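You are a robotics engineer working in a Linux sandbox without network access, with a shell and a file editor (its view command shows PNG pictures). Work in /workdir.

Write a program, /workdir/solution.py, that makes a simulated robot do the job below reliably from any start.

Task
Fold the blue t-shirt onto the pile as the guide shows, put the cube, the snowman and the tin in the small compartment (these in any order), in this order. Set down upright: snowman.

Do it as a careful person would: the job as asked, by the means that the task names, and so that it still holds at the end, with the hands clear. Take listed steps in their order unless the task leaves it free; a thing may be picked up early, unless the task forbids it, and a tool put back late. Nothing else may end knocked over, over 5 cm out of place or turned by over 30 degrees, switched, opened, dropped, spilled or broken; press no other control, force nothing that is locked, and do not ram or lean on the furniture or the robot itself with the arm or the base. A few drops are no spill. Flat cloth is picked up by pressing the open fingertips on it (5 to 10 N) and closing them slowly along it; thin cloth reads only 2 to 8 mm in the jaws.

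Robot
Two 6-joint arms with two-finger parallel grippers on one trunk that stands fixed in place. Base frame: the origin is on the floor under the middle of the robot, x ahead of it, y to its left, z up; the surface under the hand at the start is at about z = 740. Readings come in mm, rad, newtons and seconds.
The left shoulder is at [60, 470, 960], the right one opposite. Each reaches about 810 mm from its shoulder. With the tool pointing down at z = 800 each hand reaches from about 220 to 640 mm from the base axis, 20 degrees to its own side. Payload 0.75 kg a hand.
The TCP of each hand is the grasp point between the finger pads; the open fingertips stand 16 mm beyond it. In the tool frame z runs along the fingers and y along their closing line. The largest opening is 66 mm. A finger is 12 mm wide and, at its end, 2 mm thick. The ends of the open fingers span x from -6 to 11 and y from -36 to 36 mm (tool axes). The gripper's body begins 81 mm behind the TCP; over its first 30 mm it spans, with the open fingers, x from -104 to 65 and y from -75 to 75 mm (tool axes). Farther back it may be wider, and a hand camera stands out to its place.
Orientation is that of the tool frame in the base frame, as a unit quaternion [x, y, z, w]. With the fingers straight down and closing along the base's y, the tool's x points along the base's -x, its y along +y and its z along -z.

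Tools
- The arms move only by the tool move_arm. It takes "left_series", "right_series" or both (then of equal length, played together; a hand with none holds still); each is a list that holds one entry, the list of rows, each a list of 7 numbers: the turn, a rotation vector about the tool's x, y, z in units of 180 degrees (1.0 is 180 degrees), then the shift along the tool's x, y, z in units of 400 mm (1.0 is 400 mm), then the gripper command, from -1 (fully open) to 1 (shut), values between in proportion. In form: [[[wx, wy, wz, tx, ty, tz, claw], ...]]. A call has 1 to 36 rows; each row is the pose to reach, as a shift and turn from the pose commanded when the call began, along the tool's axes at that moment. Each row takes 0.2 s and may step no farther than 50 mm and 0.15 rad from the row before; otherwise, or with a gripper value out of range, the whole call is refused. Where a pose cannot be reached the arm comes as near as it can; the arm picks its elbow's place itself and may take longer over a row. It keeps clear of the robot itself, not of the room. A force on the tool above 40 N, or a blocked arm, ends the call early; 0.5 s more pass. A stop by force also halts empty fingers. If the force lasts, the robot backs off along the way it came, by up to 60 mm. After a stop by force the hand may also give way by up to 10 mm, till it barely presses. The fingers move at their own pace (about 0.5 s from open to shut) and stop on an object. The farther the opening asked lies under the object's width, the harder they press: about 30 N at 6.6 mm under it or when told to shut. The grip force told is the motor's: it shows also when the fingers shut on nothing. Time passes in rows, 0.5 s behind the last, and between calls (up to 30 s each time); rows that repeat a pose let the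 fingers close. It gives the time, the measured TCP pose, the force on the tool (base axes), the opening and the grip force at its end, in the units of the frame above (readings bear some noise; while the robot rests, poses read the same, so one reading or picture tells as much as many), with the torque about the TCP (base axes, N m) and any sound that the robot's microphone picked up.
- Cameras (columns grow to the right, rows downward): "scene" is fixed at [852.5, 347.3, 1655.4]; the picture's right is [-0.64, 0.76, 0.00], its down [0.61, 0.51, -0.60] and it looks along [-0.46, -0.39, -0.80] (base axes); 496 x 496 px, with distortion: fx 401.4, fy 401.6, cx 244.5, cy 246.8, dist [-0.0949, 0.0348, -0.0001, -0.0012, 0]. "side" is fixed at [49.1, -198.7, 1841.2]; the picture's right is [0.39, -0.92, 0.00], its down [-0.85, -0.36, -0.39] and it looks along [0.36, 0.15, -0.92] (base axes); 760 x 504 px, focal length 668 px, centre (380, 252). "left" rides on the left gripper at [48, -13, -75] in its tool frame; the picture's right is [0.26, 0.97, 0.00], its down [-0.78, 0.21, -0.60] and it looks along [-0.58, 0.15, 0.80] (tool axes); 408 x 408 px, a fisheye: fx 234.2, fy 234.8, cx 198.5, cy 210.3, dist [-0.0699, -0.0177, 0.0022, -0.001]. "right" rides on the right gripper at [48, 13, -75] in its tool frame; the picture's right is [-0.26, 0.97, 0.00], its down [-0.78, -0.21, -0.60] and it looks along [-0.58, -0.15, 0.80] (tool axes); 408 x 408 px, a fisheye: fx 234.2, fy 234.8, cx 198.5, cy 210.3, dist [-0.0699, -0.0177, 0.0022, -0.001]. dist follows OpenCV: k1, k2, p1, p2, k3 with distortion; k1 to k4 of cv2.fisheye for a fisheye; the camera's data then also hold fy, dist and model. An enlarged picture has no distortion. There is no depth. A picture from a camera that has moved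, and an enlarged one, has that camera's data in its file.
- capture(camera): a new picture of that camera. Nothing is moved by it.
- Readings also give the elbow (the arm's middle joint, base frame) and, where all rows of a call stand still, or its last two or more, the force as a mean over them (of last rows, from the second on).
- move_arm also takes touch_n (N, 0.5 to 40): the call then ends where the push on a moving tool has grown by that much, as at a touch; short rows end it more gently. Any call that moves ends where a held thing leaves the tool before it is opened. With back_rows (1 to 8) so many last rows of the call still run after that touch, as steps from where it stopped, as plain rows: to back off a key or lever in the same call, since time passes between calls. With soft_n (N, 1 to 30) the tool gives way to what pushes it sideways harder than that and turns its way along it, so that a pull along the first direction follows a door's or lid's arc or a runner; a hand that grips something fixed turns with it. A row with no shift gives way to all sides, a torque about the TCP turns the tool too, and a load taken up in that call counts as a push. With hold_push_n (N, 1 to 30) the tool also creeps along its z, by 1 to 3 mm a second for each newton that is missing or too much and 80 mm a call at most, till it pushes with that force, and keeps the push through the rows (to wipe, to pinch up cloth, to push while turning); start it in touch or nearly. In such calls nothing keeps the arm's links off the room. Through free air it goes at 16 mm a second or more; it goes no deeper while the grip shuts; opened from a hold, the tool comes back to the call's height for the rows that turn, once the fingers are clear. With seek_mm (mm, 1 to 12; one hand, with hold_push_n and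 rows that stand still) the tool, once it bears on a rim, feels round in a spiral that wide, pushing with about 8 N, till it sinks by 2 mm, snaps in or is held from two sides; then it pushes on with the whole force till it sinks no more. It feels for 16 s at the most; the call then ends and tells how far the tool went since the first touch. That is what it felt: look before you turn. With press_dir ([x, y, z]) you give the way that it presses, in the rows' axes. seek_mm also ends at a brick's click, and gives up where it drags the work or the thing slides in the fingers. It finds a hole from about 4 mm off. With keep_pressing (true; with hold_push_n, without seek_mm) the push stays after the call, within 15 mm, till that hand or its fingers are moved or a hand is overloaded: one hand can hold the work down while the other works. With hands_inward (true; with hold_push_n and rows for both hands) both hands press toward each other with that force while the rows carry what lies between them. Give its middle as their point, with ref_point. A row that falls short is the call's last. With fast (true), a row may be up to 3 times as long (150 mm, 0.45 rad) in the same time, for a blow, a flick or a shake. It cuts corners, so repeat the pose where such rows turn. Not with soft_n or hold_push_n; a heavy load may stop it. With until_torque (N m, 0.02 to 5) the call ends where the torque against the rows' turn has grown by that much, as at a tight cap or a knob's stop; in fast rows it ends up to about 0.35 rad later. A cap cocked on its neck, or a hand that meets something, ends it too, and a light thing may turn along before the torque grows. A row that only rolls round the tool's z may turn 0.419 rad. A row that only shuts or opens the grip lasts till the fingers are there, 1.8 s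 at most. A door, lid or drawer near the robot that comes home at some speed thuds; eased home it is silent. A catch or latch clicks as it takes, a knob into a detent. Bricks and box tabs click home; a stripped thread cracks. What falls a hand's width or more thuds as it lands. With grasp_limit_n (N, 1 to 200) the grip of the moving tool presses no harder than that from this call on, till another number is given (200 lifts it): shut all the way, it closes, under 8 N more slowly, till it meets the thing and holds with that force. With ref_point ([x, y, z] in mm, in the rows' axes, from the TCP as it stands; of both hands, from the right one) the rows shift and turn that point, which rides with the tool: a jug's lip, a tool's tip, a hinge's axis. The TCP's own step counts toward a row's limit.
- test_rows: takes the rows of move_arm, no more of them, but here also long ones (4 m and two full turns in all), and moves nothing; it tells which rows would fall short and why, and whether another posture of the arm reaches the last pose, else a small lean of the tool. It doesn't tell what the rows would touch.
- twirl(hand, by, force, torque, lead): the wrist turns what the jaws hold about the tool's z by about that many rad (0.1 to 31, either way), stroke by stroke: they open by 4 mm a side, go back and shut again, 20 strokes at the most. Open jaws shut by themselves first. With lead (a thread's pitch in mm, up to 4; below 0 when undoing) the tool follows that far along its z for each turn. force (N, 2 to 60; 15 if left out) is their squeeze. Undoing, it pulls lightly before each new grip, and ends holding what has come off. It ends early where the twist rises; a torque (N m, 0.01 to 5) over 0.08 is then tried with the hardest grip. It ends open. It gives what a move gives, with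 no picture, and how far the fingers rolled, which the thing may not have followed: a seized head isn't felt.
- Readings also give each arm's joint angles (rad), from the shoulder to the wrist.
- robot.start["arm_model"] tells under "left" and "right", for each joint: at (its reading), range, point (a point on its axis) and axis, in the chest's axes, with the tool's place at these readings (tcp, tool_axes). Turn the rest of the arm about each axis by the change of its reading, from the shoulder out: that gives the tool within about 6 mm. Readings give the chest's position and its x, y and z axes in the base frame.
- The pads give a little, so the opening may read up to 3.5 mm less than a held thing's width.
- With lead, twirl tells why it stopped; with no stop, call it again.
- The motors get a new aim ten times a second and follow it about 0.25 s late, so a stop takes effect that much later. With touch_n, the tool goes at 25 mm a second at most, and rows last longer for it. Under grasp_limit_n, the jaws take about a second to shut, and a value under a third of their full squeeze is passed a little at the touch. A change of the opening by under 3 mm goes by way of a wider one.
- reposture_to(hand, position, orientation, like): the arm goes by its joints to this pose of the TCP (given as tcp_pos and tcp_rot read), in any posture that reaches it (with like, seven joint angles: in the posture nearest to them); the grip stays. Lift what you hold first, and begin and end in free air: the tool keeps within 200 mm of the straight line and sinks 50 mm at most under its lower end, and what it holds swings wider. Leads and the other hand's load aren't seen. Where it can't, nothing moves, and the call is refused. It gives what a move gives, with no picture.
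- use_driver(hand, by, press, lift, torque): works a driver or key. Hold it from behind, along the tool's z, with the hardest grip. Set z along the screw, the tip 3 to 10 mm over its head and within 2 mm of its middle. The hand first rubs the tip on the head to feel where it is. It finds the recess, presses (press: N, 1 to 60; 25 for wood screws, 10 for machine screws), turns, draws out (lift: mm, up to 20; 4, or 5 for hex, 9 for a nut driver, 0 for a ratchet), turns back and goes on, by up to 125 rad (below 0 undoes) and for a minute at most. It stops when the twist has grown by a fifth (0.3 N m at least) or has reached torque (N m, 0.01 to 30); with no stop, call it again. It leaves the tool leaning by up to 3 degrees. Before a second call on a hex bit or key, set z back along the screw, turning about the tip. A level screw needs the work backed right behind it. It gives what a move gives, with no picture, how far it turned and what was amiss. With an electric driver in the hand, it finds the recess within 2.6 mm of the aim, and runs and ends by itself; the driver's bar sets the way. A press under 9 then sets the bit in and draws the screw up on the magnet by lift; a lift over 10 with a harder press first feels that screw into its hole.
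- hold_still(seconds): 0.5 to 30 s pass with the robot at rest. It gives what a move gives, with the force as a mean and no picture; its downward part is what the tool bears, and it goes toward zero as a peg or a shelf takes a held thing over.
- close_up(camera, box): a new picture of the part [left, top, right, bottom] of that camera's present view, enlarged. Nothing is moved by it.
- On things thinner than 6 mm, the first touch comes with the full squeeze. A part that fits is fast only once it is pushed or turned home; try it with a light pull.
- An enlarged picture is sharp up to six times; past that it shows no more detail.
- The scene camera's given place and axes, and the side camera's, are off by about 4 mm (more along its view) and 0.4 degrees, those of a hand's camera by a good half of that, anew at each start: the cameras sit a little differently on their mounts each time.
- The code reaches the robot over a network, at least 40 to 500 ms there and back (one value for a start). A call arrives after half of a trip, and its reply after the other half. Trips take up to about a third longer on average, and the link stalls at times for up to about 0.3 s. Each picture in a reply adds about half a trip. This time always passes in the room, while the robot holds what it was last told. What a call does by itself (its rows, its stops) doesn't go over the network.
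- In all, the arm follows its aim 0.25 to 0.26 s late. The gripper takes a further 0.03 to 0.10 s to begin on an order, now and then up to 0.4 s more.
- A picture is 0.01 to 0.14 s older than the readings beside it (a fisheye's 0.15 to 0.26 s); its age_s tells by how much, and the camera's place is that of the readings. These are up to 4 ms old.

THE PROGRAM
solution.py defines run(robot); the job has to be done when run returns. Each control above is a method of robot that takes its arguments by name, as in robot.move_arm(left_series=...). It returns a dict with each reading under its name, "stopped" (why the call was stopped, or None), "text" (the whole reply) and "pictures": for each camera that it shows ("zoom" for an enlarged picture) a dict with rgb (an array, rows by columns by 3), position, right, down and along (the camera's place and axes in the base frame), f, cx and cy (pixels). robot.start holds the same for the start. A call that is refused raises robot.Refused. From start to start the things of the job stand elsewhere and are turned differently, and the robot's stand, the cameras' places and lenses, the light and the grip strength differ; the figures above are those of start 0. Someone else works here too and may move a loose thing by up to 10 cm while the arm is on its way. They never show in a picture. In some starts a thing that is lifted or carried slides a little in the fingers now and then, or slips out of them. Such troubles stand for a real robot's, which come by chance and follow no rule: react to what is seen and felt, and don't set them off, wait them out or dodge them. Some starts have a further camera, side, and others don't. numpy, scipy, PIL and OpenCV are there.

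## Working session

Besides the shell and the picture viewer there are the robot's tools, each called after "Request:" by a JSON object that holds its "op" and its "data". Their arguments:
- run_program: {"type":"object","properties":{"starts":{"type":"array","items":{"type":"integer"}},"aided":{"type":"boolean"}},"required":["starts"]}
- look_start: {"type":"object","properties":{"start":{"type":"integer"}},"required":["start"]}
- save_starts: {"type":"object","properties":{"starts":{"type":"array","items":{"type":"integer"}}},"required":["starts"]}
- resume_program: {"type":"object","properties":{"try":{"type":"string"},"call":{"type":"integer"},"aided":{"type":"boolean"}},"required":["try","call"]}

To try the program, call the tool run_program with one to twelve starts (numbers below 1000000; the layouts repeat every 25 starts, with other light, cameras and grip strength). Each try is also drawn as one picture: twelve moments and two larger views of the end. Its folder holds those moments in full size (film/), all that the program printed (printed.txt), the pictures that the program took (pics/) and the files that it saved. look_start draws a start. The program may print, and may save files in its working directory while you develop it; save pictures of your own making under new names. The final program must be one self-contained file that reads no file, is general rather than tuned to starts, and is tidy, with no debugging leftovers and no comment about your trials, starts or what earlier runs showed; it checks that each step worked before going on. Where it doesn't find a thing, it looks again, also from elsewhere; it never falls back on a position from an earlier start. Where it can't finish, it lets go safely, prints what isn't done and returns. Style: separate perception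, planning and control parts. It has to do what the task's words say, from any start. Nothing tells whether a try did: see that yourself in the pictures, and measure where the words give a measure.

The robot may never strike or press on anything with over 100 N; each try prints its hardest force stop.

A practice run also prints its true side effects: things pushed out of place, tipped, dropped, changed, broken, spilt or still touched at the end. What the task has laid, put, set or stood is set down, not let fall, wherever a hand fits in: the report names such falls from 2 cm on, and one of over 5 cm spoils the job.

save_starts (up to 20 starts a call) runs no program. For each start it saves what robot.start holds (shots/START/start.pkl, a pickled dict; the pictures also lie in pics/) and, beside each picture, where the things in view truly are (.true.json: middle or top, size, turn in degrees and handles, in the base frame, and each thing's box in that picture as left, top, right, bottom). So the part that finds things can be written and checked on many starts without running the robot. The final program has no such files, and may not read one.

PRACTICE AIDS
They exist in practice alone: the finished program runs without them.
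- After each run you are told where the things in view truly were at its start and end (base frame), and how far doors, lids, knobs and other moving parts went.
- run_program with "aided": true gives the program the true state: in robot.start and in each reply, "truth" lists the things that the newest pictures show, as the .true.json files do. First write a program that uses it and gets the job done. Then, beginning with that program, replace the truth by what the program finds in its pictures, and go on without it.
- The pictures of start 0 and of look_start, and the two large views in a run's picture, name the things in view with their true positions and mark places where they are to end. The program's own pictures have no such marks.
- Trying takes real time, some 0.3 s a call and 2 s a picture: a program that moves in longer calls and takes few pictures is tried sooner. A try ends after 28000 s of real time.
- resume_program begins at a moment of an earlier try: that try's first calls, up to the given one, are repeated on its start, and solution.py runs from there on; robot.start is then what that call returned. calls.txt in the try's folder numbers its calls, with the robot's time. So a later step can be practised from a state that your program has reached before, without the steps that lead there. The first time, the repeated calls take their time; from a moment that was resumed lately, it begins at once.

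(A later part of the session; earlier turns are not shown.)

```bash
cd /workdir && cat src/a_geometry.py src/e_plan0.py
```

```text
"""Folds the blue t-shirt onto the pile, then puts the cube, the snowman and the tin in the small compartment.

Lengths are in mm and positions in the base frame. A hand's pose is that of the point between its fingertips.
"""
import contextlib
import copy
import re

import cv2
import numpy as np
from scipy.optimize import least_squares
from scipy.spatial.transform import Rotation

HANDS = ("left", "right")
SIDE = {"left": 1, "right": -1}
OTHER = {"left": "right", "right": "left"}
TABLE = 740.0
TIP = 16.0
OPEN = 66.0
CLOTH_GAP, FIRM_CLOTH_GAP = 0.25, 0.7
PINCH_PRESS = 7.0
UP = np.array([0.0, 0.0, 1.0])


class Trouble(Exception):
    """A step that could not be done."""


# An outline too odd to be measured shows as an empty or undefined array.
SETBACKS = (Trouble, ValueError, IndexError, np.linalg.LinAlgError)


# ======================================================================================================================
# Geometry
# ======================================================================================================================

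def unit(v):
    v = np.asarray(v, float)
    return v / (np.linalg.norm(v, axis=-1, keepdims=True) + 1e-12)


def norm(v):
    return float(np.linalg.norm(v))


def at(xy, z):
    return np.array([xy[0], xy[1], z], float)


def heading(v):
    return float(np.degrees(np.arctan2(v[1], v[0])))


def direction(degrees):
    return np.array([np.cos(np.radians(degrees)), np.sin(np.radians(degrees))])


def left_of(v):
    return np.array([-v[1], v[0]])


def wrap(degrees, period=360.0):
    return (degrees + period / 2) % period - period / 2


def turn(vector):
    return cv2.Rodrigues(np.asarray(vector, float))[0]


def turn_vector(matrix):
    return cv2.Rodrigues(matrix)[0][:, 0]


def tool(yaw, pitch=0.0, roll=0.0):
    """Fingers down, closing across the heading `yaw`; `pitch` leans them toward that heading, `roll` to its left."""
    yaw, pitch, roll = np.radians([yaw, pitch, roll])
    return turn([0, 0, yaw]) @ turn([0, -pitch, 0]) @ turn([roll, 0, 0]) @ np.diag([-1.0, 1.0, -1.0])


class Frame:
    """Coordinates on the table: u along a heading from an origin, v to its left."""

    def __init__(self, origin, angle):
        self.origin, self.angle = np.array(origin[:2], float), float(angle)
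        self.along, self.across = direction(angle), direction(angle + 90)

    def world(self, u, v):
        return self.origin + np.multiply.outer(u, self.along) + np.multiply.outer(v, self.across)

    def local(self, xy):
        return (np.asarray(xy, float)[..., :2] - self.origin) @ np.array([self.along, self.across]).T


class Chain:
    """The kinematics of one arm."""

    JOINTS = [0, 1, 3, 4, 5, 6]
    MAX_STRETCH, MIN_ELBOW_RISE = 583.0, 86.0
    HAND = np.array([[0, 0, -22, 22], [0, 0, -65, 36], [0, -52, -110, 28], [0, 52, -110, 28], [0, 0, -120, 40],
                     [48, 0, -91, 28], [-86, 0, -125, 32], [-45, 0, -150, 26], [0, 0, -170, 40]], float)

    def __init__(self, model, chest):
        self.zero = np.array(model["at"])[self.JOINTS]
        self.limits = np.array(model["range"])[self.JOINTS]
        self.axes = unit(np.array(model["axis"])[self.JOINTS])
        self.points = np.array(model["point"])[self.JOINTS] + chest
        u, _, v = np.linalg.svd(np.array(model["tool_axes"]).T)
        self.rotation = u @ v
        self.tip = np.array(model["tcp"]) + chest + TIP * self.rotation[:, 2]
        self.shoulder, self.hand_length = self.points[1], norm(self.tip - self.points[4])
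        self.upper_arm, self.forearm = norm(self.points[2] - self.shoulder), norm(self.points[4] - self.points[2])
        self.cross = np.cross(np.eye(3), self.axes[:, None, :])
        self.cross2 = self.cross @ self.cross

    def forward(self, q):
        """Tip, tool axes, joint axes and joint points for joint angles of any leading shape."""
        angle = (np.asarray(q) - self.zero)[..., None, None]
        steps = np.eye(3) + np.sin(angle) * self.cross + (1 - np.cos(angle)) * self.cross2
        rot, point, axes, points = np.eye(3), self.points[0], [], []
        for j, following in enumerate([*self.points[1:], self.tip]):
            rot = rot @ steps[..., j, :, :]
            axes.append(rot @ self.axes[j])
            points.append(point + 0 * axes[-1])
            point = point + rot @ (following - self.points[j])
        return point, rot @ self.rotation, np.stack(axes, -2), np.stack(points, -2)

    def jacobian(self, q):
        tip, rot, axes, points = self.forward(q)
        return tip, rot, np.vstack([np.cross(axes, tip - points).T, axes.T])

    def inverse(self, position, rotation, q):
        """The joint angles near q that give this pose."""
        q = np.array(q, float)
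        for _ in range(25):
            tip, rot, jacobian = self.jacobian(q)
            error = np.r_[position - tip, turn_vector(rotation @ rot.T)]
            if np.abs(error[:3]).max() < 0.05 and np.abs(error[3:]).max() < 3e-4:
                break
            step = np.linalg.lstsq(jacobian, error, rcond=1e-6)[0]
            q += step * min(1.0, 0.3 / np.abs(step).max())
        return q

    def weight_torques(self, q):
        """Roughly what the arm's own weight puts on each joint, in N m."""
        _, rot, axes, points = self.forward(q)
        shoulder, elbow, wrist = points[..., 1, :], points[..., 2, :], points[..., 4, :]
        links = [(0.8, (shoulder + elbow) / 2, 1), (0.9, 0.45 * elbow + 0.55 * wrist, 2),
                 (0.9, wrist + 85 * rot[..., 2], 4)]
        torques = 0.0
        for mass, centre, last in links:
            lever = centre[..., None, :] - points
            moment = lever[..., 0] * axes[..., 1] - lever[..., 1] * axes[..., 0]
            torques = torques + mass * 9.81e-3 * moment * (np.arange(6) <= last)
        return torques

    def wrist_and_elbow(self, position, fingers):
        """Where these are, with the elbow up, for a tip's position and directions of the fingers of any shape."""
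        wrist = position - self.hand_length * fingers
        span = np.linalg.norm(wrist - self.shoulder, axis=-1, keepdims=True)
        along = (wrist - self.shoulder) / span
        run = np.minimum((self.upper_arm ** 2 - self.forearm ** 2 + span ** 2) / (2 * span), self.upper_arm)
        rise = np.sqrt(self.upper_arm ** 2 - run ** 2)
        return wrist, self.shoulder + run * along + rise * unit(UP - along[..., 2:] * along)

    def strain(self, position, fingers):
        """Above zero where the arm would be stretched out or stoop too low, or its wrist too straight or too bent."""
        wrist, elbow = self.wrist_and_elbow(position, fingers)
        forearm = unit(wrist - elbow)
        aside = unit(np.cross(UP, wrist - self.shoulder))
        down, sideways = (fingers * np.cross(aside, forearm)).sum(-1), np.abs((fingers * aside).sum(-1))
        stretch = np.linalg.norm(wrist - self.shoulder, axis=-1) - self.MAX_STRETCH
        stoop = (self.shoulder[2] + self.MIN_ELBOW_RISE - elbow[..., 2]) / 2
        straight, bent = 0.2 - down - 0.7 * np.maximum(sideways - 0.15, 0), -0.4 - (fingers * forearm).sum(-1)
        return np.max([stretch, stoop, 60 * straight, 60 * bent], 0)

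    def balls(self, position, rotation):
        """Centres and radii of balls that fill the hand and the forearm."""
        wrist, elbow = self.wrist_and_elbow(position, rotation[:, 2])
        centres = np.r_[position + self.HAND[:, :3] @ rotation.T, np.linspace(wrist, elbow, 6)]
        return centres, np.r_[self.HAND[:, 3], np.full(6, 42.0)]


class Picture:
    """A camera's picture with the means to go between pixels and space."""

    def __init__(self, data, wood=None):
        self.rgb, self.wood = np.ascontiguousarray(data["rgb"]), wood
        self.position = np.array(data["position"], float)
        u, _, v = np.linalg.svd(np.array([data["right"], data["down"], data["along"]], float).T)
        self.axes = u @ v
        self.focal = np.array([data["f"], data.get("fy", data["f"])])
        self.centre = np.array([data["cx"], data["cy"]])
        self.model = data.get("model")
        self.dist = data.get("dist")

    def project(self, points):
        local = (np.asarray(points, np.float32) - self.position.astype(np.float32)) @ self.axes.astype(np.float32)
        x, y, z = local[..., 0], local[..., 1], local[..., 2]
        if self.model == "fisheye":
            radius = np.hypot(x, y) + 1e-6
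            angle = np.arctan2(radius, z)
            k, a2 = [float(v) for v in self.dist], np.minimum(angle, 1.3) ** 2
            scale = angle * (1 + a2 * (k[0] + a2 * (k[1] + a2 * (k[2] + a2 * k[3])))) / radius
            x, y = x * scale, y * scale
        else:
            z = np.maximum(z, 1e-3)
            x, y = x / z, y / z
            if self.model == "radial":
                k1, k2, p1, p2, k3 = [float(v) for v in self.dist]
                r2 = np.minimum(x * x + y * y, 2.0)
                k = 1 + r2 * (k1 + r2 * (k2 + r2 * k3))
                x, y = x * k + 2 * p1 * x * y + p2 * (r2 + 2 * x * x), y * k + p1 * (r2 + 2 * y * y) + 2 * p2 * x * y
        return (np.stack([x, y], -1) * self.focal + self.centre).astype(np.float32)

    def rays(self, pixels):
        pixels = np.asarray(pixels, float).reshape(-1, 1, 2)
        matrix = np.array([[self.focal[0], 0, self.centre[0]], [0, self.focal[1], self.centre[1]], [0, 0, 1]])
        if self.model == "fisheye":
            flat = cv2.fisheye.undistortPoints(pixels, matrix, np.array(self.dist, float))
        else:
            flat = cv2.undistortPoints(pixels, matrix, np.array(self.dist, float) if self.model else None)
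        return unit(np.c_[flat[:, 0], np.ones(len(flat))]) @ self.axes.T

    def on_level(self, pixels, z):
        rays = self.rays(pixels)
        return self.position + rays * ((z - self.position[2]) / np.minimum(rays[:, 2:], -1e-3))

    def sample(self, points, image=None):
        """The picture's values at a grid of points in space, and where those are in view."""
        pixels = self.project(points)
        height, width = self.rgb.shape[:2]
        seen = (pixels > 1).all(-1) & (pixels < (width - 2, height - 2)).all(-1)
        if self.model == "fisheye":
            seen &= np.linalg.norm(pixels - self.centre, axis=-1) < 0.53 * width
        source = self.rgb if image is None else image
        return cv2.remap(source, np.clip(pixels, -9, 9999), None, cv2.INTER_LINEAR), seen


class Grid:
    """A top view's raster: rows run toward the robot, columns to its right."""

    def __init__(self, x_range, y_range, pitch=1.0):
        self.corner = np.array([round(x_range[1]), round(y_range[1])], float)
        self.pitch = pitch
        self.shape = (int((x_range[1] - x_range[0]) / pitch), int((y_range[1] - y_range[0]) / pitch))

    @classmethod
    def around(cls, centre, radius, pitch=1.0):
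        return cls((centre[0] - radius, centre[0] + radius), (centre[1] - radius, centre[1] + radius), pitch)

    def points(self, z):
        rows, columns = np.indices(self.shape, np.float32) * self.pitch
        return np.stack([self.corner[0] - rows, self.corner[1] - columns, np.full(self.shape, z)], -1)

    def xy(self, pixels):
        return self.corner - np.asarray(pixels, float)[..., ::-1] * self.pitch

    def pixels(self, xy):
        return ((self.corner - np.asarray(xy, float)[..., :2]) / self.pitch)[..., ::-1]

    def where(self, mask):
        return self.corner - np.argwhere(mask) * self.pitch

    def fill(self, polygon):
        mask = np.zeros(self.shape, np.uint8)
        cv2.fillPoly(mask, [np.round(self.pixels(polygon) * 8).astype(np.int32)], 1, shift=3)
        return mask > 0

    def value(self, image, xy):
        pixels = np.round(self.pixels(xy)).astype(int)
        return image[np.clip(pixels[..., 1], 0, self.shape[0] - 1), np.clip(pixels[..., 0], 0, self.shape[1] - 1)]

    def view(self, pictures, z):
        """The level z as these pictures show it, and where they do."""
        points = self.points(z)
        image, seen = np.zeros(self.shape + (3,), np.uint8), np.zeros(self.shape, bool)
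        for picture in pictures:
            part, inside = picture.sample(points)
            image[inside] = part[inside]
            seen |= inside
        return image, seen


# ======================================================================================================================
# Planning: postures
# ======================================================================================================================

ROW_SECONDS, ROW_EASY_TURN = 0.2, 0.135


def nearest_x(yaw):
    """How close to the robot's stand a hand with this yaw can come down to the table."""
    return 210 + 44 * abs(np.sin(np.radians(yaw)))


class Step:
    """A waypoint of one hand. What is left out stays as it is; `press` is the force to bear on what lies below."""

    def __init__(self, position=None, rotation=None, opening=None, press=0.0, speed=230.0, seconds=0.0):
        self.position = None if position is None else np.array(position, float)
        self.rotation, self.opening, self.press, self.speed, self.seconds = rotation, opening, press, speed, seconds


def bearing(chain, position):
    """The heading from an arm's shoulder to a point."""
    return heading(np.asarray(position)[:2] - chain.shoulder[:2])


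def posture_guess(chain, position, rotation):
    """Joint angles with the elbow up, near those for this pose."""
    toward, sense = bearing(chain, position), chain.axes[0, 2]
    yaw = heading(-left_of(rotation[:2, 1]))
    return np.array([sense * np.radians(toward), 0.3, 1.6, 0.0, 1.1, -sense * np.radians(wrap(yaw - toward))])


def hidden_share(chain, q, eye, points):
    """The share of the points that an arm in this posture hides from the eye."""
    tip, rot, _, joints = chain.forward(q)
    body = tip - 125 * rot[:, 2]
    parts = [(joints[0] - 60 * UP, joints[1], 70), (joints[1], joints[2], 55), (joints[2], joints[4], 55),
             (joints[4], body, 70), (body, body - 50 * rot[:, 0], 90), (body, tip, 45)]
    rays = unit(points - eye)
    hidden = np.zeros(len(points), bool)
    for a, b, radius in parts:
        offsets = np.linspace(a, b, 8) - eye
        hidden |= ((offsets ** 2).sum(1) - (rays @ offsets.T) ** 2 < radius ** 2).any(1)
    return hidden.mean()


def rest_pose(chain, hand, eye, points):
    """A pose beside the work from which the arm hides the least of these points."""
    bearings = (0, 30, 60, 90, 115) if hand == "left" else (0, 20, 40)
    options = []
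    for toward in bearings:
        for radius, z in ((250, 940), (430, 920)):
            position = at(chain.shoulder[:2] + radius * direction(toward), z)
            q = chain.inverse(position, tool(toward), posture_guess(chain, position, tool(toward)))
            options.append((hidden_share(chain, q, eye, points) + abs(toward) * 2e-4, position, tool(toward)))
    return min(options, key=lambda option: option[0])[1:]


def clearance(arms, poses):
    """The room between the two arms at these poses, given by hand."""
    (a, a_radii), (b, b_radii) = [arms[hand].chain.balls(*poses[hand]) for hand in HANDS]
    return (np.linalg.norm(a[:, None] - b, axis=-1) - a_radii[:, None] - b_radii).min()


def kept_apart(arms, ways, room=14.0):
    """Tips the hands of two lists of Steps away from each other wherever they would come too close."""
    for pair in zip(*[ways[hand] for hand in HANDS]):
        axis = at(left_of(unit((pair[0].position - pair[1].position)[:2])), 0)
        for angle in np.radians(np.arange(0, 25, 1.0)):
            poses = {hand: (step.position, turn(SIDE[hand] * angle * axis) @ step.rotation)
                     for hand, step in zip(HANDS, pair)}
            if clearance(arms, poses) > room:
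                break
        for hand, step in zip(HANDS, pair):
            step.rotation = poses[hand][1]
    return ways


def leaned(chain, position, rotation):
    """The rotation, pitched about its closing line just as far as the arm needs to reach the position."""
    options = [rotation @ turn([0, np.radians(sense * lean), 0]) for lean in np.arange(0, 46, 2.5) for sense in (-1, 1)]
    strains = chain.strain(np.asarray(position, float), np.array(options)[:, :, 2])
    return options[np.maximum(strains, 0).argmin()]


def tilted(chain, position, yaw, lean=0.0):
    """The hand at this yaw, leaning away from its shoulder by as near to `lean` as the arm can."""
    toward = direction(bearing(chain, position))
    leans = np.radians(np.arange(-15.0, 80.0, 0.5))
    strains = chain.strain(np.asarray(position, float), np.c_[np.outer(np.sin(leans), toward), -np.cos(leans)])
    best = leans[(np.maximum(strains, 0) + 0.01 * np.abs(leans - np.radians(lean))).argmin()]
    return turn(-best * at(left_of(toward), 0)) @ tool(yaw)


def eased(chain, position, rotation):
    """The rotation, tipped toward or away from the shoulder just as far as the arm needs to reach the position."""
    axis = at(left_of(direction(bearing(chain, position))), 0)
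    angles = np.radians([sense * angle for angle in np.arange(0, 50, 1.5) for sense in (-1, 1)])
    options = np.array([turn(angle * axis) @ rotation for angle in angles])
    return options[np.maximum(chain.strain(np.asarray(position, float), options[:, :, 2]), 0).argmin()]


def reachable(chain, position, rotation, **more):
    """The Step to a pose; where tipping the hand is not enough to reach it, it lies a little nearer to the shoulder."""
    for nearer in range(0, 31, 3):
        place = position + nearer * unit(chain.shoulder - position) * (1, 1, 0)
        step = Step(place, eased(chain, place, rotation), **more)
        if chain.strain(place, step.rotation[:, 2]) <= 0 or norm(place - chain.shoulder) < 600:
            break
    return step


def yaw_of(rotation):
    """The yaw that a leaning hand has once it is set upright."""
    axis = np.cross(rotation[:, 2], -UP)
    return heading(-(turn(unit(axis) * np.arccos(np.clip(-rotation[2, 2], -1, 1))) @ rotation)[:, 0])


def lean_of(rotation):
    return float(np.degrees(np.arccos(np.clip(-rotation[2, 2], -1, 1))))


class Grip:
    """Where to take hold: the point, the heading to close along and how far that may be off, and the opening.

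    With `scoop` the fingers slant toward that heading by so many degrees, with `pitch` across it. The hand goes on to
    `end` as it closes.
    """

    def __init__(self, point, closing, opening, slack=20.0, z=TABLE + 2, scoop=0.0, pitch=0.0, yaw=None):
        self.point, self.closing, self.opening = np.array(point[:2], float), closing, opening
        self.slack, self.z, self.scoop, self.pitch, self.yaw = slack, z, scoop, pitch, yaw
        self.end, self.inward, self.rotation = self.point, np.zeros(2), None

    @classmethod
    def on_edge(cls, edge, inward, bite, margin=7.0, **more):
        """One finger lands `bite` inside a cloth's edge and stays there while the other sweeps the edge up to it."""
        grip = cls(edge + (bite - margin) / 2 * inward, heading(inward), bite + margin, **more)
        grip.opening /= np.cos(np.radians(grip.scoop))
        grip.end, grip.inward = edge + (bite - 2) * inward, inward
        return grip

    def deeper(self):
        """The same grip with a larger bite."""
        grip, sweeps = copy.copy(self), norm(self.end - self.point) > 0
        grip.point, grip.end = self.point + (5 if sweeps else 9) * self.inward, self.end + 9 * self.inward
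        grip.opening = min(self.opening + 8, OPEN)
        return grip

    def options(self, chain, guide):
        """Rotations of the hand for this grip, the best first, each with its cost."""
        position, options = at(self.point, self.z), []
        pitches = np.arange(-35.0, 46.0, 5.0)
        for offset in np.arange(-self.slack, self.slack + 1, 5.0):
            slant = turn(-np.radians(self.scoop) * at(direction(self.closing + offset + 90), 0))
            for yaw in (self.closing + offset + 90, self.closing + offset - 90):
                if self.yaw is not None and abs(wrap(yaw - self.yaw)) > 90:
                    continue
                roll, cramped = abs(wrap(yaw - bearing(chain, position))), max(nearest_x(yaw) - position[0], 0)
                fingers = np.c_[np.outer(np.sin(np.radians(pitches)), direction(yaw)), -np.cos(np.radians(pitches))]
                for pitch, strain in zip(pitches, chain.strain(position, fingers @ slant.T)):
                    cost = 20 * max(strain, 0) + 0.4 * abs(pitch - self.pitch) + 0.5 * abs(offset) + 0.15 * roll
                    options.append((cost + 3 * max(0, roll - 120) + 15 * cramped, yaw, pitch, slant))
        options.sort(key=lambda option: option[0])
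        options = [(cost, slant @ tool(yaw, pitch)) for cost, yaw, pitch, slant in options[:150]]
        return [(cost + 3 * max(-guide.room(*chain.balls(position, rotation)), 0), rotation)
                for cost, rotation in options]


def orient_grips(arms, grips, guide):
    """Gives each Grip its rotation, such that two hands stay clear of each other. Returns the cost."""
    options = {hand: grip.options(arms[hand].chain, guide) for hand, grip in grips.items()}
    if len(grips) == 1:
        (hand, grip), = grips.items()
        cost, grip.rotation = min(options[hand], key=lambda option: option[0])
        return cost
    balls = {hand: [arms[hand].chain.balls(at(grips[hand].end, grips[hand].z), rotation) for _, rotation in choice]
             for hand, choice in options.items()}
    left, right = [np.array([centres for centres, _ in balls[hand]], np.float32) for hand in HANDS]
    radii = balls["left"][0][1]
    rooms = np.array([(np.linalg.norm(one[:, None] - right[:, None], axis=-1) - radii[:, None] - radii).min((1, 2))
                      for one in left])
    costs = np.add.outer(*[[cost for cost, _ in options[hand]] for hand in HANDS]) + 8 * np.maximum(18 - rooms, 0)
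    for hand, index in zip(HANDS, np.unravel_index(costs.argmin(), costs.shape)):
        grips[hand].rotation = options[hand][index][1]
    return costs.min()


def glide_steps(arms, ways, speed, lean):
    """One Step a row for each hand along its way, a list of (position, yaw); the hands lean as their reach asks."""
    count = max(map(len, ways.values()))
    marks = np.linspace(0, count, 12 * count + 1)
    poses, cost = {}, np.full(len(marks) - 1, 1e-6)
    for hand, way in ways.items():
        arm = arms[hand]
        knots = np.array([[*arm.position, yaw_of(arm.rotation)]] + [[*position, yaw] for position, yaw in way])
        toward = np.array([bearing(arm.chain, knot) for knot in knots])
        knots[:, 3] = toward + wrap(knots[:, 3] - toward)
        path = np.array([np.interp(marks, np.arange(len(knots)), column) for column in knots.T]).T
        shifts = np.linalg.norm(np.diff(path[:, :3], axis=0), axis=1)
        rotations = [tilted(arm.chain, point[:3], point[3], lean) for point in path]
        mismatch = turn_vector(rotations[0].T @ arm.rotation)
        fading = np.clip(1 - np.r_[0, np.cumsum(shifts + 1e-3)] / min(90.0, shifts.sum() + 1e-3), 0, 1)
        rotations = [rotation @ turn(share * mismatch) for rotation, share in zip(rotations, fading)]
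        turns = np.array([norm(turn_vector(a.T @ b)) for a, b in zip(rotations, rotations[1:])])
        cost = np.maximum(cost, np.maximum(shifts / (speed * ROW_SECONDS), turns / ROW_EASY_TURN))
        poses[hand] = path[:, :3], rotations
    clock = np.r_[0, np.cumsum(cost)]
    ticks = np.interp(np.linspace(0, clock[-1], int(np.ceil(clock[-1])) + 1)[1:], clock, np.arange(len(marks)))
    steps = {hand: [] for hand in ways}
    for tick in ticks:
        k = min(int(tick), len(marks) - 2)
        for hand, (path, rotations) in poses.items():
            rotation = rotations[k] @ turn((tick - k) * turn_vector(rotations[k].T @ rotations[k + 1]))
            steps[hand].append(Step(path[k] + (tick - k) * (path[k + 1] - path[k]), rotation))
    return steps


def view_pose(chain, target, height, closest=150.0, guide=None):
    """A pose from which the hand's camera looks down on the target, past the fingers, as steeply as it can."""
    toward = bearing(chain, target)
    for back in np.arange(closest, 600, 10.0):
        eye = at(np.asarray(target)[:2] - back * direction(toward), TABLE + height)
        rotation = tool(toward, np.degrees(np.arctan2(back, height)) - 5)
        position = eye - rotation @ (48, 0, -91)
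        clear = guide is None or guide.room(*chain.balls(position, rotation)) > 15
        if clear and chain.strain(position, rotation[:, 2]) < -8:
            break
    return position, rotation


def calibration_poses(chain, hand):
    """Varied poses low over the table, from which the hand's camera may see bare wood."""
    poses = []
    for x, y, z, twist, pitch in ((400, 230, 900, 0, 0), (320, 190, 880, -65, 0), (480, 170, 890, 10, 30),
                                  (430, 110, 880, 70, 0), (330, 0, 880, -40, 25), (470, 40, 890, 20, 35),
                                  (380, 90, 870, -70, 10), (520, 260, 890, 55, 15), (480, 190, 920, -55, 5),
                                  (450, 60, 900, -55, 25), (440, 160, 940, 45, 10), (530, 130, 900, -25, 30)):
        position = np.array([x, SIDE[hand] * y, z], float)
        rotation = tool(bearing(chain, position) + SIDE[hand] * twist, pitch)
        poses.append((position, leaned(chain, position, rotation)))
    return poses
```

```bash
cd /workdir && cat dev/y_common.py dev/z_smooth.py dev/dbg.py dev/t1.py dev/sum.sh; ls runs/026_start135 | head -40; head -60 runs/026_start135/log.txt
```

```text
# dev harness for the Job
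def hook(owner,name,after=None,before=None):
    f=owner[name] if isinstance(owner,dict) else getattr(owner,name)
    def g(*a,**k):
        if before: before(*a,**k)
        try: r=f(*a,**k)
        except Exception as e:
            if not getattr(e,'noted',0): 
                e.noted=1; note(f'!! {name}:',repr(e)[:200]); S['bad']=S.get('bad',0)+1
                if S['bad']>S.get('most',5) or S.get('tops',0)>S.get('most_tops',13): raise RuntimeError('too many troubles')
            raise
        if after: after(r,*a,**k)
        return r
    if isinstance(owner,dict): owner[name]=g
    else: setattr(owner,name,g)
G=globals(); S=dict(n=0)
def pics(V): return [[dict(p.__dict__) for p in v] for v in V]
def tag(name): S['n']+=1; S['tag']=f"{S['n']:02d}{name}"; return S['tag']
def looked(V,rig,centre,radius,height=420.,hands=HANDS,tiles=2):
    if S.get('tops',0)>S.get('most_tops',14) or time.time()-T0>S.get('cap',2500): raise RuntimeError('too many rounds')
    S['V']=V; S['look']=(np.array(centre),radius,height,hands); S['k']=S.get('k',0)+1
    keep(f"look{S['k']:03d}",dict(V=pics(V),look=S['look'],things=dict(rig.robot.things),offset=rig.arms['left'].calibration.x[9:12]))
hook(G,'look_down',looked)
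def flat_view(name,z,V=None,c=None,rad=None):
    g=Grid.around(S['look'][0] if c is None else c,rad or S['look'][1],1.0); save(name,bright(g.view((V or S['V'])[-1],z)[0]))
def shirt_seen(s,sight,z=TABLE+4):
    S['tops']=S.get('tops',0)+1; name=f"top{S['tops']-1}"; flat_view(name,z); log(sight.rig,f"{name} look{S['k']} area={len(s.points)} "+truth_shirt(sight.rig))
hook(Sight,'see_shirt',shirt_seen)
hook(Sight,'__init__',lambda r,s,rig: note('edge',s.edge,'near',r0(s.near),'guide',r0([*rig.guide.origin,rig.guide.angle]),'offset',r0(rig.arms['left'].calibration.x[9:12])))
def tr(rig,name):
    t=rig.robot.things.get(name); return t and (r0(t['centre']),t.get('yaw'),t.get('tilt'))
hook(Sight,'see_hamper',lambda H,s,*a,**k: log(s.rig,f"hamper look{S['k']} {r0([*H.origin,H.angle])} c={H.contrast:.2f} true={tr(s.rig,'brown gift hamper')}"))
hook(Sight,'best_sighting',lambda t,s,kind,p,c,r,*a,**k: t.score>0.3 and note(f"  {kind.name} look{S['k']} r={r:.0f} {r0([*t.xy,t.angle])} s={t.score:.2f} true={tr(s.rig,kind.name)}"))
hook(G,'pinch',lambda r,rig,grips,*a,**k: log(rig,'pinch '+' '.join(f"yaw{yaw_of(g.rotation):.0f}/lean{lean_of(g.rotation):.0f}" for g in grips.values()),*grips))
hook(G,'stretch',lambda r,rig,*a: log(rig,f'stretch {r:.0f}'))
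hook(G,'pick_up',lambda r,rig,p: log(rig,f'picked {p.thing.kind.name}','left'),lambda rig,p: note(f"plan {p.thing.kind.name} cost={p.cost:.0f} lean={lean_of(p.take[1]):.0f} yaw={yaw_of(p.take[1]):.0f}->{yaw_of(p.put[1]):.0f} goal={r0(p.goal)}"))
hook(G,'set_down',lambda r,rig,p: log(rig,'set'))
hook(G,'slide_hamper',lambda r,rig,H,poses: log(rig,f'slid {r0(poses[-1])}'))
hook(G,'trailing_corner',lambda r,s,side: note('trailing',r0(r[0]),r[1]))
def dragged(s,job,hand,twist): S['drags']=S.get('drags',0)+1; flat_view(f"drag{S['drags']-1}",745)
hook(Job,'drag_out',dragged)
hook(Shirt,'square_end',lambda r,s,*a: note('hem',r and (r0([*s.frame.origin,s.frame.angle,s.width,s.length]),[len(s.sleeve(i)) for i in (1,-1)],s.print_shows)))
for n_ in ('hand_over','lay_by_corner','lay_by_sleeves','lay_by_shoulders','fold','see_packet','park','load','turn_hamper','move_hamper','free_hands'): hook(Job,n_,before=(lambda n_: lambda job,*a: log(job.rig,n_))(n_))
hook(Job,'way_to_spread',lambda r,*a: note('way:',r[0],*[h[0] for h in r[2]]))
hook(Job,'fold_in',before=lambda job,s,hand,g,plan,line: note('fold_in',hand,plan.__name__,r1(line),'hem side',r0((SIDE[hand]*s.v[s.u<70]).max())))
hook(Job,'see_packet',lambda p,job,f: note('packet',r0([np.ptp(p.u),np.ptp(p.v)])))
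hook(G,'collar_grips',lambda r,s: note('strip',[r0(np.diff(s.across(u)))[0] for u in (10,40,80,120,160,200,240,280)],r0(s.length)))
hook(Rig,'play')
def main(robot,body):
    rig=begin(robot); job=Job(rig)
    try: body(job)
    except Exception: note(traceback.format_exc())
    log(rig,'end')
def low_view(rig,hand,name,c,z):
    arm=rig.arms[hand]; toward=bearing(arm.chain,c); stand_by(rig,'left' if hand=='right' else 'right')
    eye=at(np.array(c[:2])-210*direction(toward),z+150); rot=eased(arm.chain,eye,tool(toward,30)); p=eye-rot@(48,0,-91); rot=eased(arm.chain,p,rot)
    if arm.chain.strain(p,rot[:,2])>0: return
    rig.travel(**{hand:Step(p,rot,OPEN)}); rig.wait(); ring=np.array([at(c[:2]+115*direction(a),z) for a in range(0,360,20)])
    save(name,bright(hand_views(rig,hand,ring)[0].rgb))
def pile_truth(rig):
    T=rig.robot.things; t=T['blue baby t-shirt']; teal=T['folded teal baby t-shirt']; F=Frame(teal['centre'],teal['yaw']+90)
    return f"top {t['top_z']} corners {r0(F.local(np.array(t['corners'])))} neck {r0(F.local(t['neck']))}"
def judged(r,B,P,tol):
    if S.get('jk')==S['k']: return note('pile strict',tol,r)
    S['jk']=S['k']
    rig=S['job'].rig; k=S['piles']=S.get('piles',-1)+1; flat_view(f'pile{k}',795,None,P.origin,130)
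    note(f'pile{k} look',S['k'],'over',r0(B.overhangs(P)),'angle',r0(wrap(B.frame.angle-P.angle)),'fill',round(len(B.points)/B.length/B.width,2),r,pile_truth(rig))
hook(Folded,'faults',judged)
def before_pat(job):
    job.sight.see_hamper(); flat_view(f"laid{S.get('piles',-1)+1}",795,None,job.sight.pile.origin,130); B=job.sight.stacked_shirt()
    note('pilelaid look',S['k'],B and r0(B.overhangs(job.sight.pile)),pile_truth(job.rig))
hook(Job,'pat',before=before_pat)
hook(Job,'take_back',before=lambda job: log(job.rig,'take_back'))
hook(Carry,'__init__',lambda r,c,p,hem,e: note('carry hem',r0(p.frame.local(hem)[:,1]),'ends',[r0(p.frame.local(g.end)[1]) for g in c.grips.values()],'reach',r0([c.reach,c.fold-p.u.min()]),'open',[r0(g.opening) for g in c.grips.values()]))
hook(Job,'check_compartment',lambda r,job,hand: (flat_view('final',770,[job.sight.hamper_pictures],job.sight.hamper.origin,210),note('loaded',[k.name for k in job.loaded],pile_truth(job.rig))))
def body(job):
    S['job']=job; n=job.rig.number; S['cap']=3300; S['most_tops']=60; S['most']=20
    for part in (job.do,job.tidy_up):
        try: part()
        except SETBACKS: note(traceback.format_exc())
    note('undone',job.left_undone())
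def run(robot): main(robot,body)
# ---- development helpers
import pickle, time, sys, os, traceback
T0=time.time()
class Spy:
    def __init__(s,robot):
        s.r=robot; s.start=robot.start; s.Refused=robot.Refused; s.truth=robot.start.get('truth'); s.n=0; s.t=robot.start.get('time_s',0); s.last=robot.start; s.things={}
        for t in s.truth or []: s.things[t['name']]=t
    def __getattr__(s,name):
        f=getattr(s.r,name)
        def call(**k):
            s.n+=1; r=f(**k); s.t=r.get('time_s',s.t)
            if 'time_s' in r: s.last=r
            for t in r.get('truth') or []: s.things[t['name']]=t
            return r
        return call
def r1(v): return np.round(np.asarray(v,float),1).tolist()
def r0(v): return np.round(np.asarray(v,float)).astype(int).tolist()
def log(rig,tag,*hands):
    s=f"[{rig.robot.n} t={rig.robot.t} real={time.time()-T0:.0f}] {tag}"
    for h in hands:
        a=rig.arms[h]; p,R=a.pose(); s+=f" | {h[0]} aim={r0(a.position)} d={r1(p-a.position)} rot={r1(np.degrees(turn_vector(R@a.rotation.T)))} F={r0(a.force)} gap={a.gap} q={r0(np.degrees(a.q))}"
    note(s)
def keep(name,obj): pickle.dump(obj,open(name+'.pkl','wb'))
def save(name,im): cv2.imwrite(name+'.jpg',np.ascontiguousarray(im[...,::-1]) if im.ndim==3 else im,[1,92])
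def note(*a):
    with open('log.txt','a') as f: print(*a,file=f)
def truth_shirt(rig):
    t=rig.robot.things.get('blue baby t-shirt')
    return '' if not t else f"hem={r0(t['own_corners'][:2])} sl={r0(t['own_corners'][2:])} neck={r0(t['neck'])} open={t.get('lies_open')} top={t.get('top_z')}"
def scene_shot(rig,name,c,rad):
    for cam in ('scene','side'):
        if cam not in rig.fixed: continue
        P=rig.fixed[cam]; c=np.array(c,float); u=P.project(c); k=P.focal[0]*rad/norm(c-P.position); H,W=P.rgb.shape[:2]
        try:
            r=rig.robot.close_up(camera=cam,box=[int(v) for v in (max(0,u[0]-k),max(0,u[1]-k),min(W,u[0]+k),min(H,u[1]+k))])
            im=r['pictures']['zoom']['rgb']; o=(im.shape[1]-im.shape[0])//2; save(f'{name}_{cam}',bright(im[:,o:o+im.shape[0]]))
        except Exception as e: note('no shot',e)
def bright(im): return np.clip(im*(215/np.percentile(im,97)),0,255).astype(np.uint8)
def begin(robot):
    import re
    number=int(re.search(r'start(\d+)',os.getcwd()).group(1)); f=f'/workdir/cache/start{number}.pkl'; spy=Spy(robot)
    resumed='arm_model' not in robot.start or robot.start.get('time_s',0)>0
    if resumed: spy.start=pickle.load(open(f,'rb'))
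    else: pickle.dump(dict(robot.start),open(f,'wb'))
    fixed={c:Picture(p) for c,p in spy.start['pictures'].items() if c in('scene','side')}
    rig=Rig(spy); rig.fixed=fixed; rig.number=number; rig.resumed=resumed
    if resumed:
        rig.wait()
        for a in rig.arms.values(): a.opening=a.gap
    return rig
def T(rig):
    t=rig.robot.things['blue baby t-shirt']; c=np.array(t['own_corners'])[:,:2]
    return dict(h1=c[0],h2=c[1],s1=c[2],s2=c[3],neck=np.array(t['neck'][:2]))
import glob
for f in sorted(glob.glob('src/*.py'))+['dev/dbg.py']: exec(open(f).read())
def P_(d):
    p=Picture.__new__(Picture); p.__dict__.update(d); return p
def V_(d):
    V=[[P_(p) for p in v] for v in d['V']]
    for v in V:
        if getattr(v[0],'wood',None) is None:
            im,seen=Grid((300,600),(-150,450),2.0).view(v,TABLE); w=wood_tint(tints(im),seen)[:2]
            for p in v: p.wood=w
    return V
for d in runs/$1_start*; do echo "== $d"; grep -E "^!!|^pile[0-9 ]|^way|^packet|^strip|^carry|undone|take_back$| end$|Trouble:|Halted:" $d/log.txt | sed -e 's/corners.*neck/neck/' -e 's/ look [0-9]* over//' | cut -c1-${2:-150} | awk '/^way/{printf "%s; ", substr($0,6); w=1; next} {if(w)print ""; w=0; print}'; done
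calls.txt
film
film.png
log.txt
look001.pkl
look002.pkl
look003.pkl
look004.pkl
look005.pkl
look006.pkl
look007.pkl
look008.pkl
look009.pkl
look010.pkl
look011.pkl
look012.pkl
look013.pkl
look014.pkl
look015.pkl
look016.pkl
look017.pkl
look018.pkl
look019.pkl
look020.pkl
look021.pkl
look022.pkl
look023.pkl
look024.pkl
look025.pkl
look026.pkl
look027.pkl
look028.pkl
look029.pkl
look030.pkl
look031.pkl
look032.pkl
look033.pkl
look034.pkl
look035.pkl
look036.pkl
edge 188.0 near 285 guide [706, -147, 14] offset [0, 0, 0]
[84 t=121.8 real=154] top0 look3 area=26069 hem=[[386, -97, 741], [417, -105, 742]] sl=[[370, -86, 743], [450, -182, 741]] neck=[444, -57, 742] open=0.28 top=795.0
[88 t=129.7 real=164] hamper look4 [456, -381, -4] c=0.29 true=([459, -381, 752], -94.0, 0)
  tin look5 r=230 [322, 316, 0] s=0.93 true=([321, 318, 752], -135.0, 0)
  cube look5 r=230 [532, 237, 82] s=0.75 true=([530, 238, 758], 173.0, 0)
  snowman look5 r=230 [596, 24, 0] s=0.77 true=([594, 25, 771], -3.0, 0)
  tin look6 r=45 [322, 319, 0] s=1.00 true=([321, 318, 752], -135.0, 0)
  cube look6 r=230 [532, 237, 82] s=0.75 true=([530, 238, 758], 173.0, 0)
  snowman look6 r=230 [596, 24, 0] s=0.77 true=([594, 25, 771], -3.0, 0)
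  snowman look7 r=45 [596, 24, 0] s=1.10 true=([594, 25, 771], -3.0, 0)
  cube look7 r=230 [532, 237, 82] s=0.75 true=([530, 238, 758], 173.0, 0)
  cube look8 r=45 [532, 238, 82] s=1.15 true=([530, 238, 758], 173.0, 0)
[103 t=160.6 real=256] park
  tin look9 r=45 [323, 318, 0] s=0.99 true=([321, 318, 752], -135.0, 0)
[106 t=164.4 real=260] park
  cube look10 r=45 [532, 238, 82] s=1.13 true=([530, 238, 758], 173.0, 0)
  cube look12 r=45 [530, 238, 82] s=1.13 true=([530, 238, 758], 173.0, 0)
plan cube cost=4 lean=0 yaw=-8->-9 goal=[541, 391, 740]
[118 t=185.0 real=280] picked cube | l aim=[530, 238, 755] d=[-1.8, 1.8, -1.3] rot=[0.0, -0.1, -0.2] F=[-1, 1, 3] gap=35.1 q=[27, 47, 73, -2, 59, 20]
[122 t=193.8 real=287] set
  cube look13 r=45 [544, 392, 80] s=1.19 true=([542, 392, 758], 171.0, 0)
[125 t=196.3 real=291] park
  snowman look14 r=45 [594, 24, 0] s=1.10 true=([594, 25, 771], -3.0, 0)
  snowman look16 r=45 [594, 25, 0] s=1.10 true=([594, 25, 771], -3.0, 0)
plan snowman cost=38 lean=45 yaw=-45->-57 goal=[421, 391, 740]
!! pick_up: Trouble('the fingers missed the snowman')
[138 t=219.8 real=314] free_hands
[139 t=221.8 real=315] park
  snowman look17 r=45 [573, 78, 0] s=0.32 true=([571, 95, 757], 57.0, 101)
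  tin look18 r=230 [562, 99, 0] s=0.59 true=([321, 318, 752], -135.0, 0)
  cube look18 r=230 [582, 80, 45] s=0.63 true=([542, 392, 758], 171.0, 0)
  tin look19 r=45 [565, 102, 0] s=0.60 true=([321, 318, 752], -135.0, 0)
  cube look19 r=45 [584, 82, 47] s=0.70 true=([542, 392, 758], 171.0, 0)
  snowman look19 r=45 [560, 106, 0] s=0.30 true=([571, 95, 757], 57.0, 101)
  tin look19 r=230 [556, 110, 0] s=0.51 true=([321, 318, 752], -135.0, 0)
  tin look20 r=45 [562, 100, 0] s=0.58 true=([321, 318, 752], -135.0, 0)
  cube look20 r=45 [581, 80, 41] s=0.63 true=([542, 392, 758], 171.0, 0)
  snowman look20 r=45 [560, 105, 0] s=0.31 true=([571, 95, 757], 57.0, 101)
  tin look21 r=45 [560, 99, 0] s=0.60 true=([321, 318, 752], -135.0, 0)
  cube look21 r=45 [582, 84, 49] s=0.68 true=([542, 392, 758], 171.0, 0)
  snowman look21 r=45 [559, 107, 0] s=0.30 true=([571, 95, 757], 57.0, 101)
  tin look22 r=45 [798, 96, 0] s=0.35 true=([321, 318, 752], -135.0, 0)
  tin look23 r=45 [663, 62, 0] s=0.32 true=([321, 318, 752], -135.0, 0)
  tin look24 r=230 [558, 110, 0] s=0.46 true=([321, 318, 752], -135.0, 0)
  cube look24 r=230 [544, 390, 80] s=0.85 true=([542, 392, 758], 171.0, 0)
  cube look25 r=45 [543, 392, 80] s=1.18 true=([542, 392, 758], 171.0, 0)
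  tin look25 r=230 [558, 110, 0] s=0.46 true=([321, 318, 752], -135.0, 0)
  tin look26 r=45 [563, 99, 0] s=0.59 true=([321, 318, 752], -135.0, 0)
  cube look26 r=45 [582, 80, 41] s=0.65 true=([542, 392, 758], 171.0, 0)
  snowman look26 r=45 [560, 105, 0] s=0.31 true=([571, 95, 757], 57.0, 101)
  tin look27 r=45 [562, 98, 0] s=0.59 true=([321, 318, 752], -135.0, 0)
  cube look27 r=45 [584, 83, 144] s=0.65 true=([542, 392, 758], 171.0, 0)
  snowman look27 r=45 [560, 106, 0] s=0.31 true=([571, 95, 757], 57.0, 101)
  tin look29 r=230 [559, 106, 0] s=0.51 true=([321, 318, 752], -135.0, 0)
  tin look30 r=45 [563, 100, 0] s=0.59 true=([321, 318, 752], -135.0, 0)
  cube look30 r=45 [582, 80, 41] s=0.64 true=([542, 392, 758], 171.0, 0)
  snowman look30 r=45 [559, 105, 0] s=0.30 true=([571, 95, 757], 57.0, 101)
  tin look31 r=45 [562, 100, 0] s=0.60 true=([321, 318, 752], -135.0, 0)
  cube look31 r=45 [580, 80, 41] s=0.65 true=([542, 392, 758], 171.0, 0)
  snowman look31 r=45 [558, 106, 0] s=0.30 true=([571, 95, 757], 57.0, 101)
```

```bash
cd /workdir && sed -n 100,150p runs/026_start135/calls.txt | cut -c1-260; ls runs/026_start135/pics | sed -n 60,140p | tr '\n' ' '
```

```text
100 153.0 s close_up
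101 159.4 s move_arm
102 160.6 s hold_still
103 160.8 s close_up
104 163.2 s move_arm
105 164.4 s hold_still
106 164.7 s close_up
107 166.7 s move_arm
108 168.0 s hold_still
109 168.2 s close_up
110 170.8 s move_arm
111 172.0 s hold_still
112 172.2 s close_up
113 174.9 s move_arm
114 176.1 s hold_still
115 176.4 s close_up
116 180.3 s move_arm
117 181.9 s move_arm
118 185.0 s move_arm
119 187.8 s move_arm
120 189.3 s move_arm
121 192.0 s move_arm
122 193.8 s move_arm
123 195.1 s move_arm
124 196.3 s hold_still
125 196.6 s close_up
126 199.5 s move_arm
127 200.8 s hold_still
128 201.0 s close_up
129 204.4 s move_arm
130 205.6 s hold_still
131 205.8 s close_up
132 208.9 s move_arm
133 210.1 s hold_still
134 210.5 s close_up
135 213.2 s move_arm
136 214.8 s move_arm
137 217.8 s move_arm
138 219.8 s move_arm
139 221.8 s move_arm
140 223.5 s move_arm
141 224.7 s hold_still
142 225.0 s close_up
143 227.1 s move_arm
144 228.4 s hold_still
145 228.6 s close_up
146 228.9 s close_up
147 229.3 s close_up
148 229.6 s close_up
149 235.6 s move_arm
150 236.9 s hold_still
062_right.png 066_right.json 066_right.png 070_right.json 070_right.png 074_right.json 074_right.png 078_right.json 078_right.png 082_right.json 082_right.png 086_right.json 086_right.png 091_zoom.json 091_zoom.png 092_zoom.json 092_zoom.png 097_zoom.json 097_zoom.png 1002_zoom.json 1002_zoom.png 1005_zoom.json 1005_zoom.png 1006_zoom.json 1006_zoom.png 1007_zoom.json 1007_zoom.png 1008_zoom.json 1008_zoom.png 100_zoom.json 100_zoom.png 1011_zoom.json 1011_zoom.png 1014_zoom.json 1014_zoom.png 1017_zoom.json 1017_zoom.png 101_zoom.json 101_zoom.png 1020_zoom.json 1020_zoom.png 1023_zoom.json 1023_zoom.png 1024_zoom.json 1024_zoom.png 1025_zoom.json 1025_zoom.png 1026_zoom.json 1026_zoom.png 1029_zoom.json 1029_zoom.png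 102_zoom.json 102_zoom.png 1032_zoom.json 1032_zoom.png 1035_zoom.json 1035_zoom.png 1036_zoom.json 1036_zoom.png 1037_zoom.json 1037_zoom.png 1038_zoom.json 1038_zoom.png 1041_zoom.json 1041_zoom.png 1044_zoom.json 1044_zoom.png 1045_zoom.json 1045_zoom.png 1047_zoom.json 1047_zoom.png 1048_zoom.json 1048_zoom.png 104_zoom.json 104_zoom.png 1051_zoom.json 1051_zoom.png 1054_zoom.json 1054_zoom.png 1057_zoom.json 1057_zoom.png 
```

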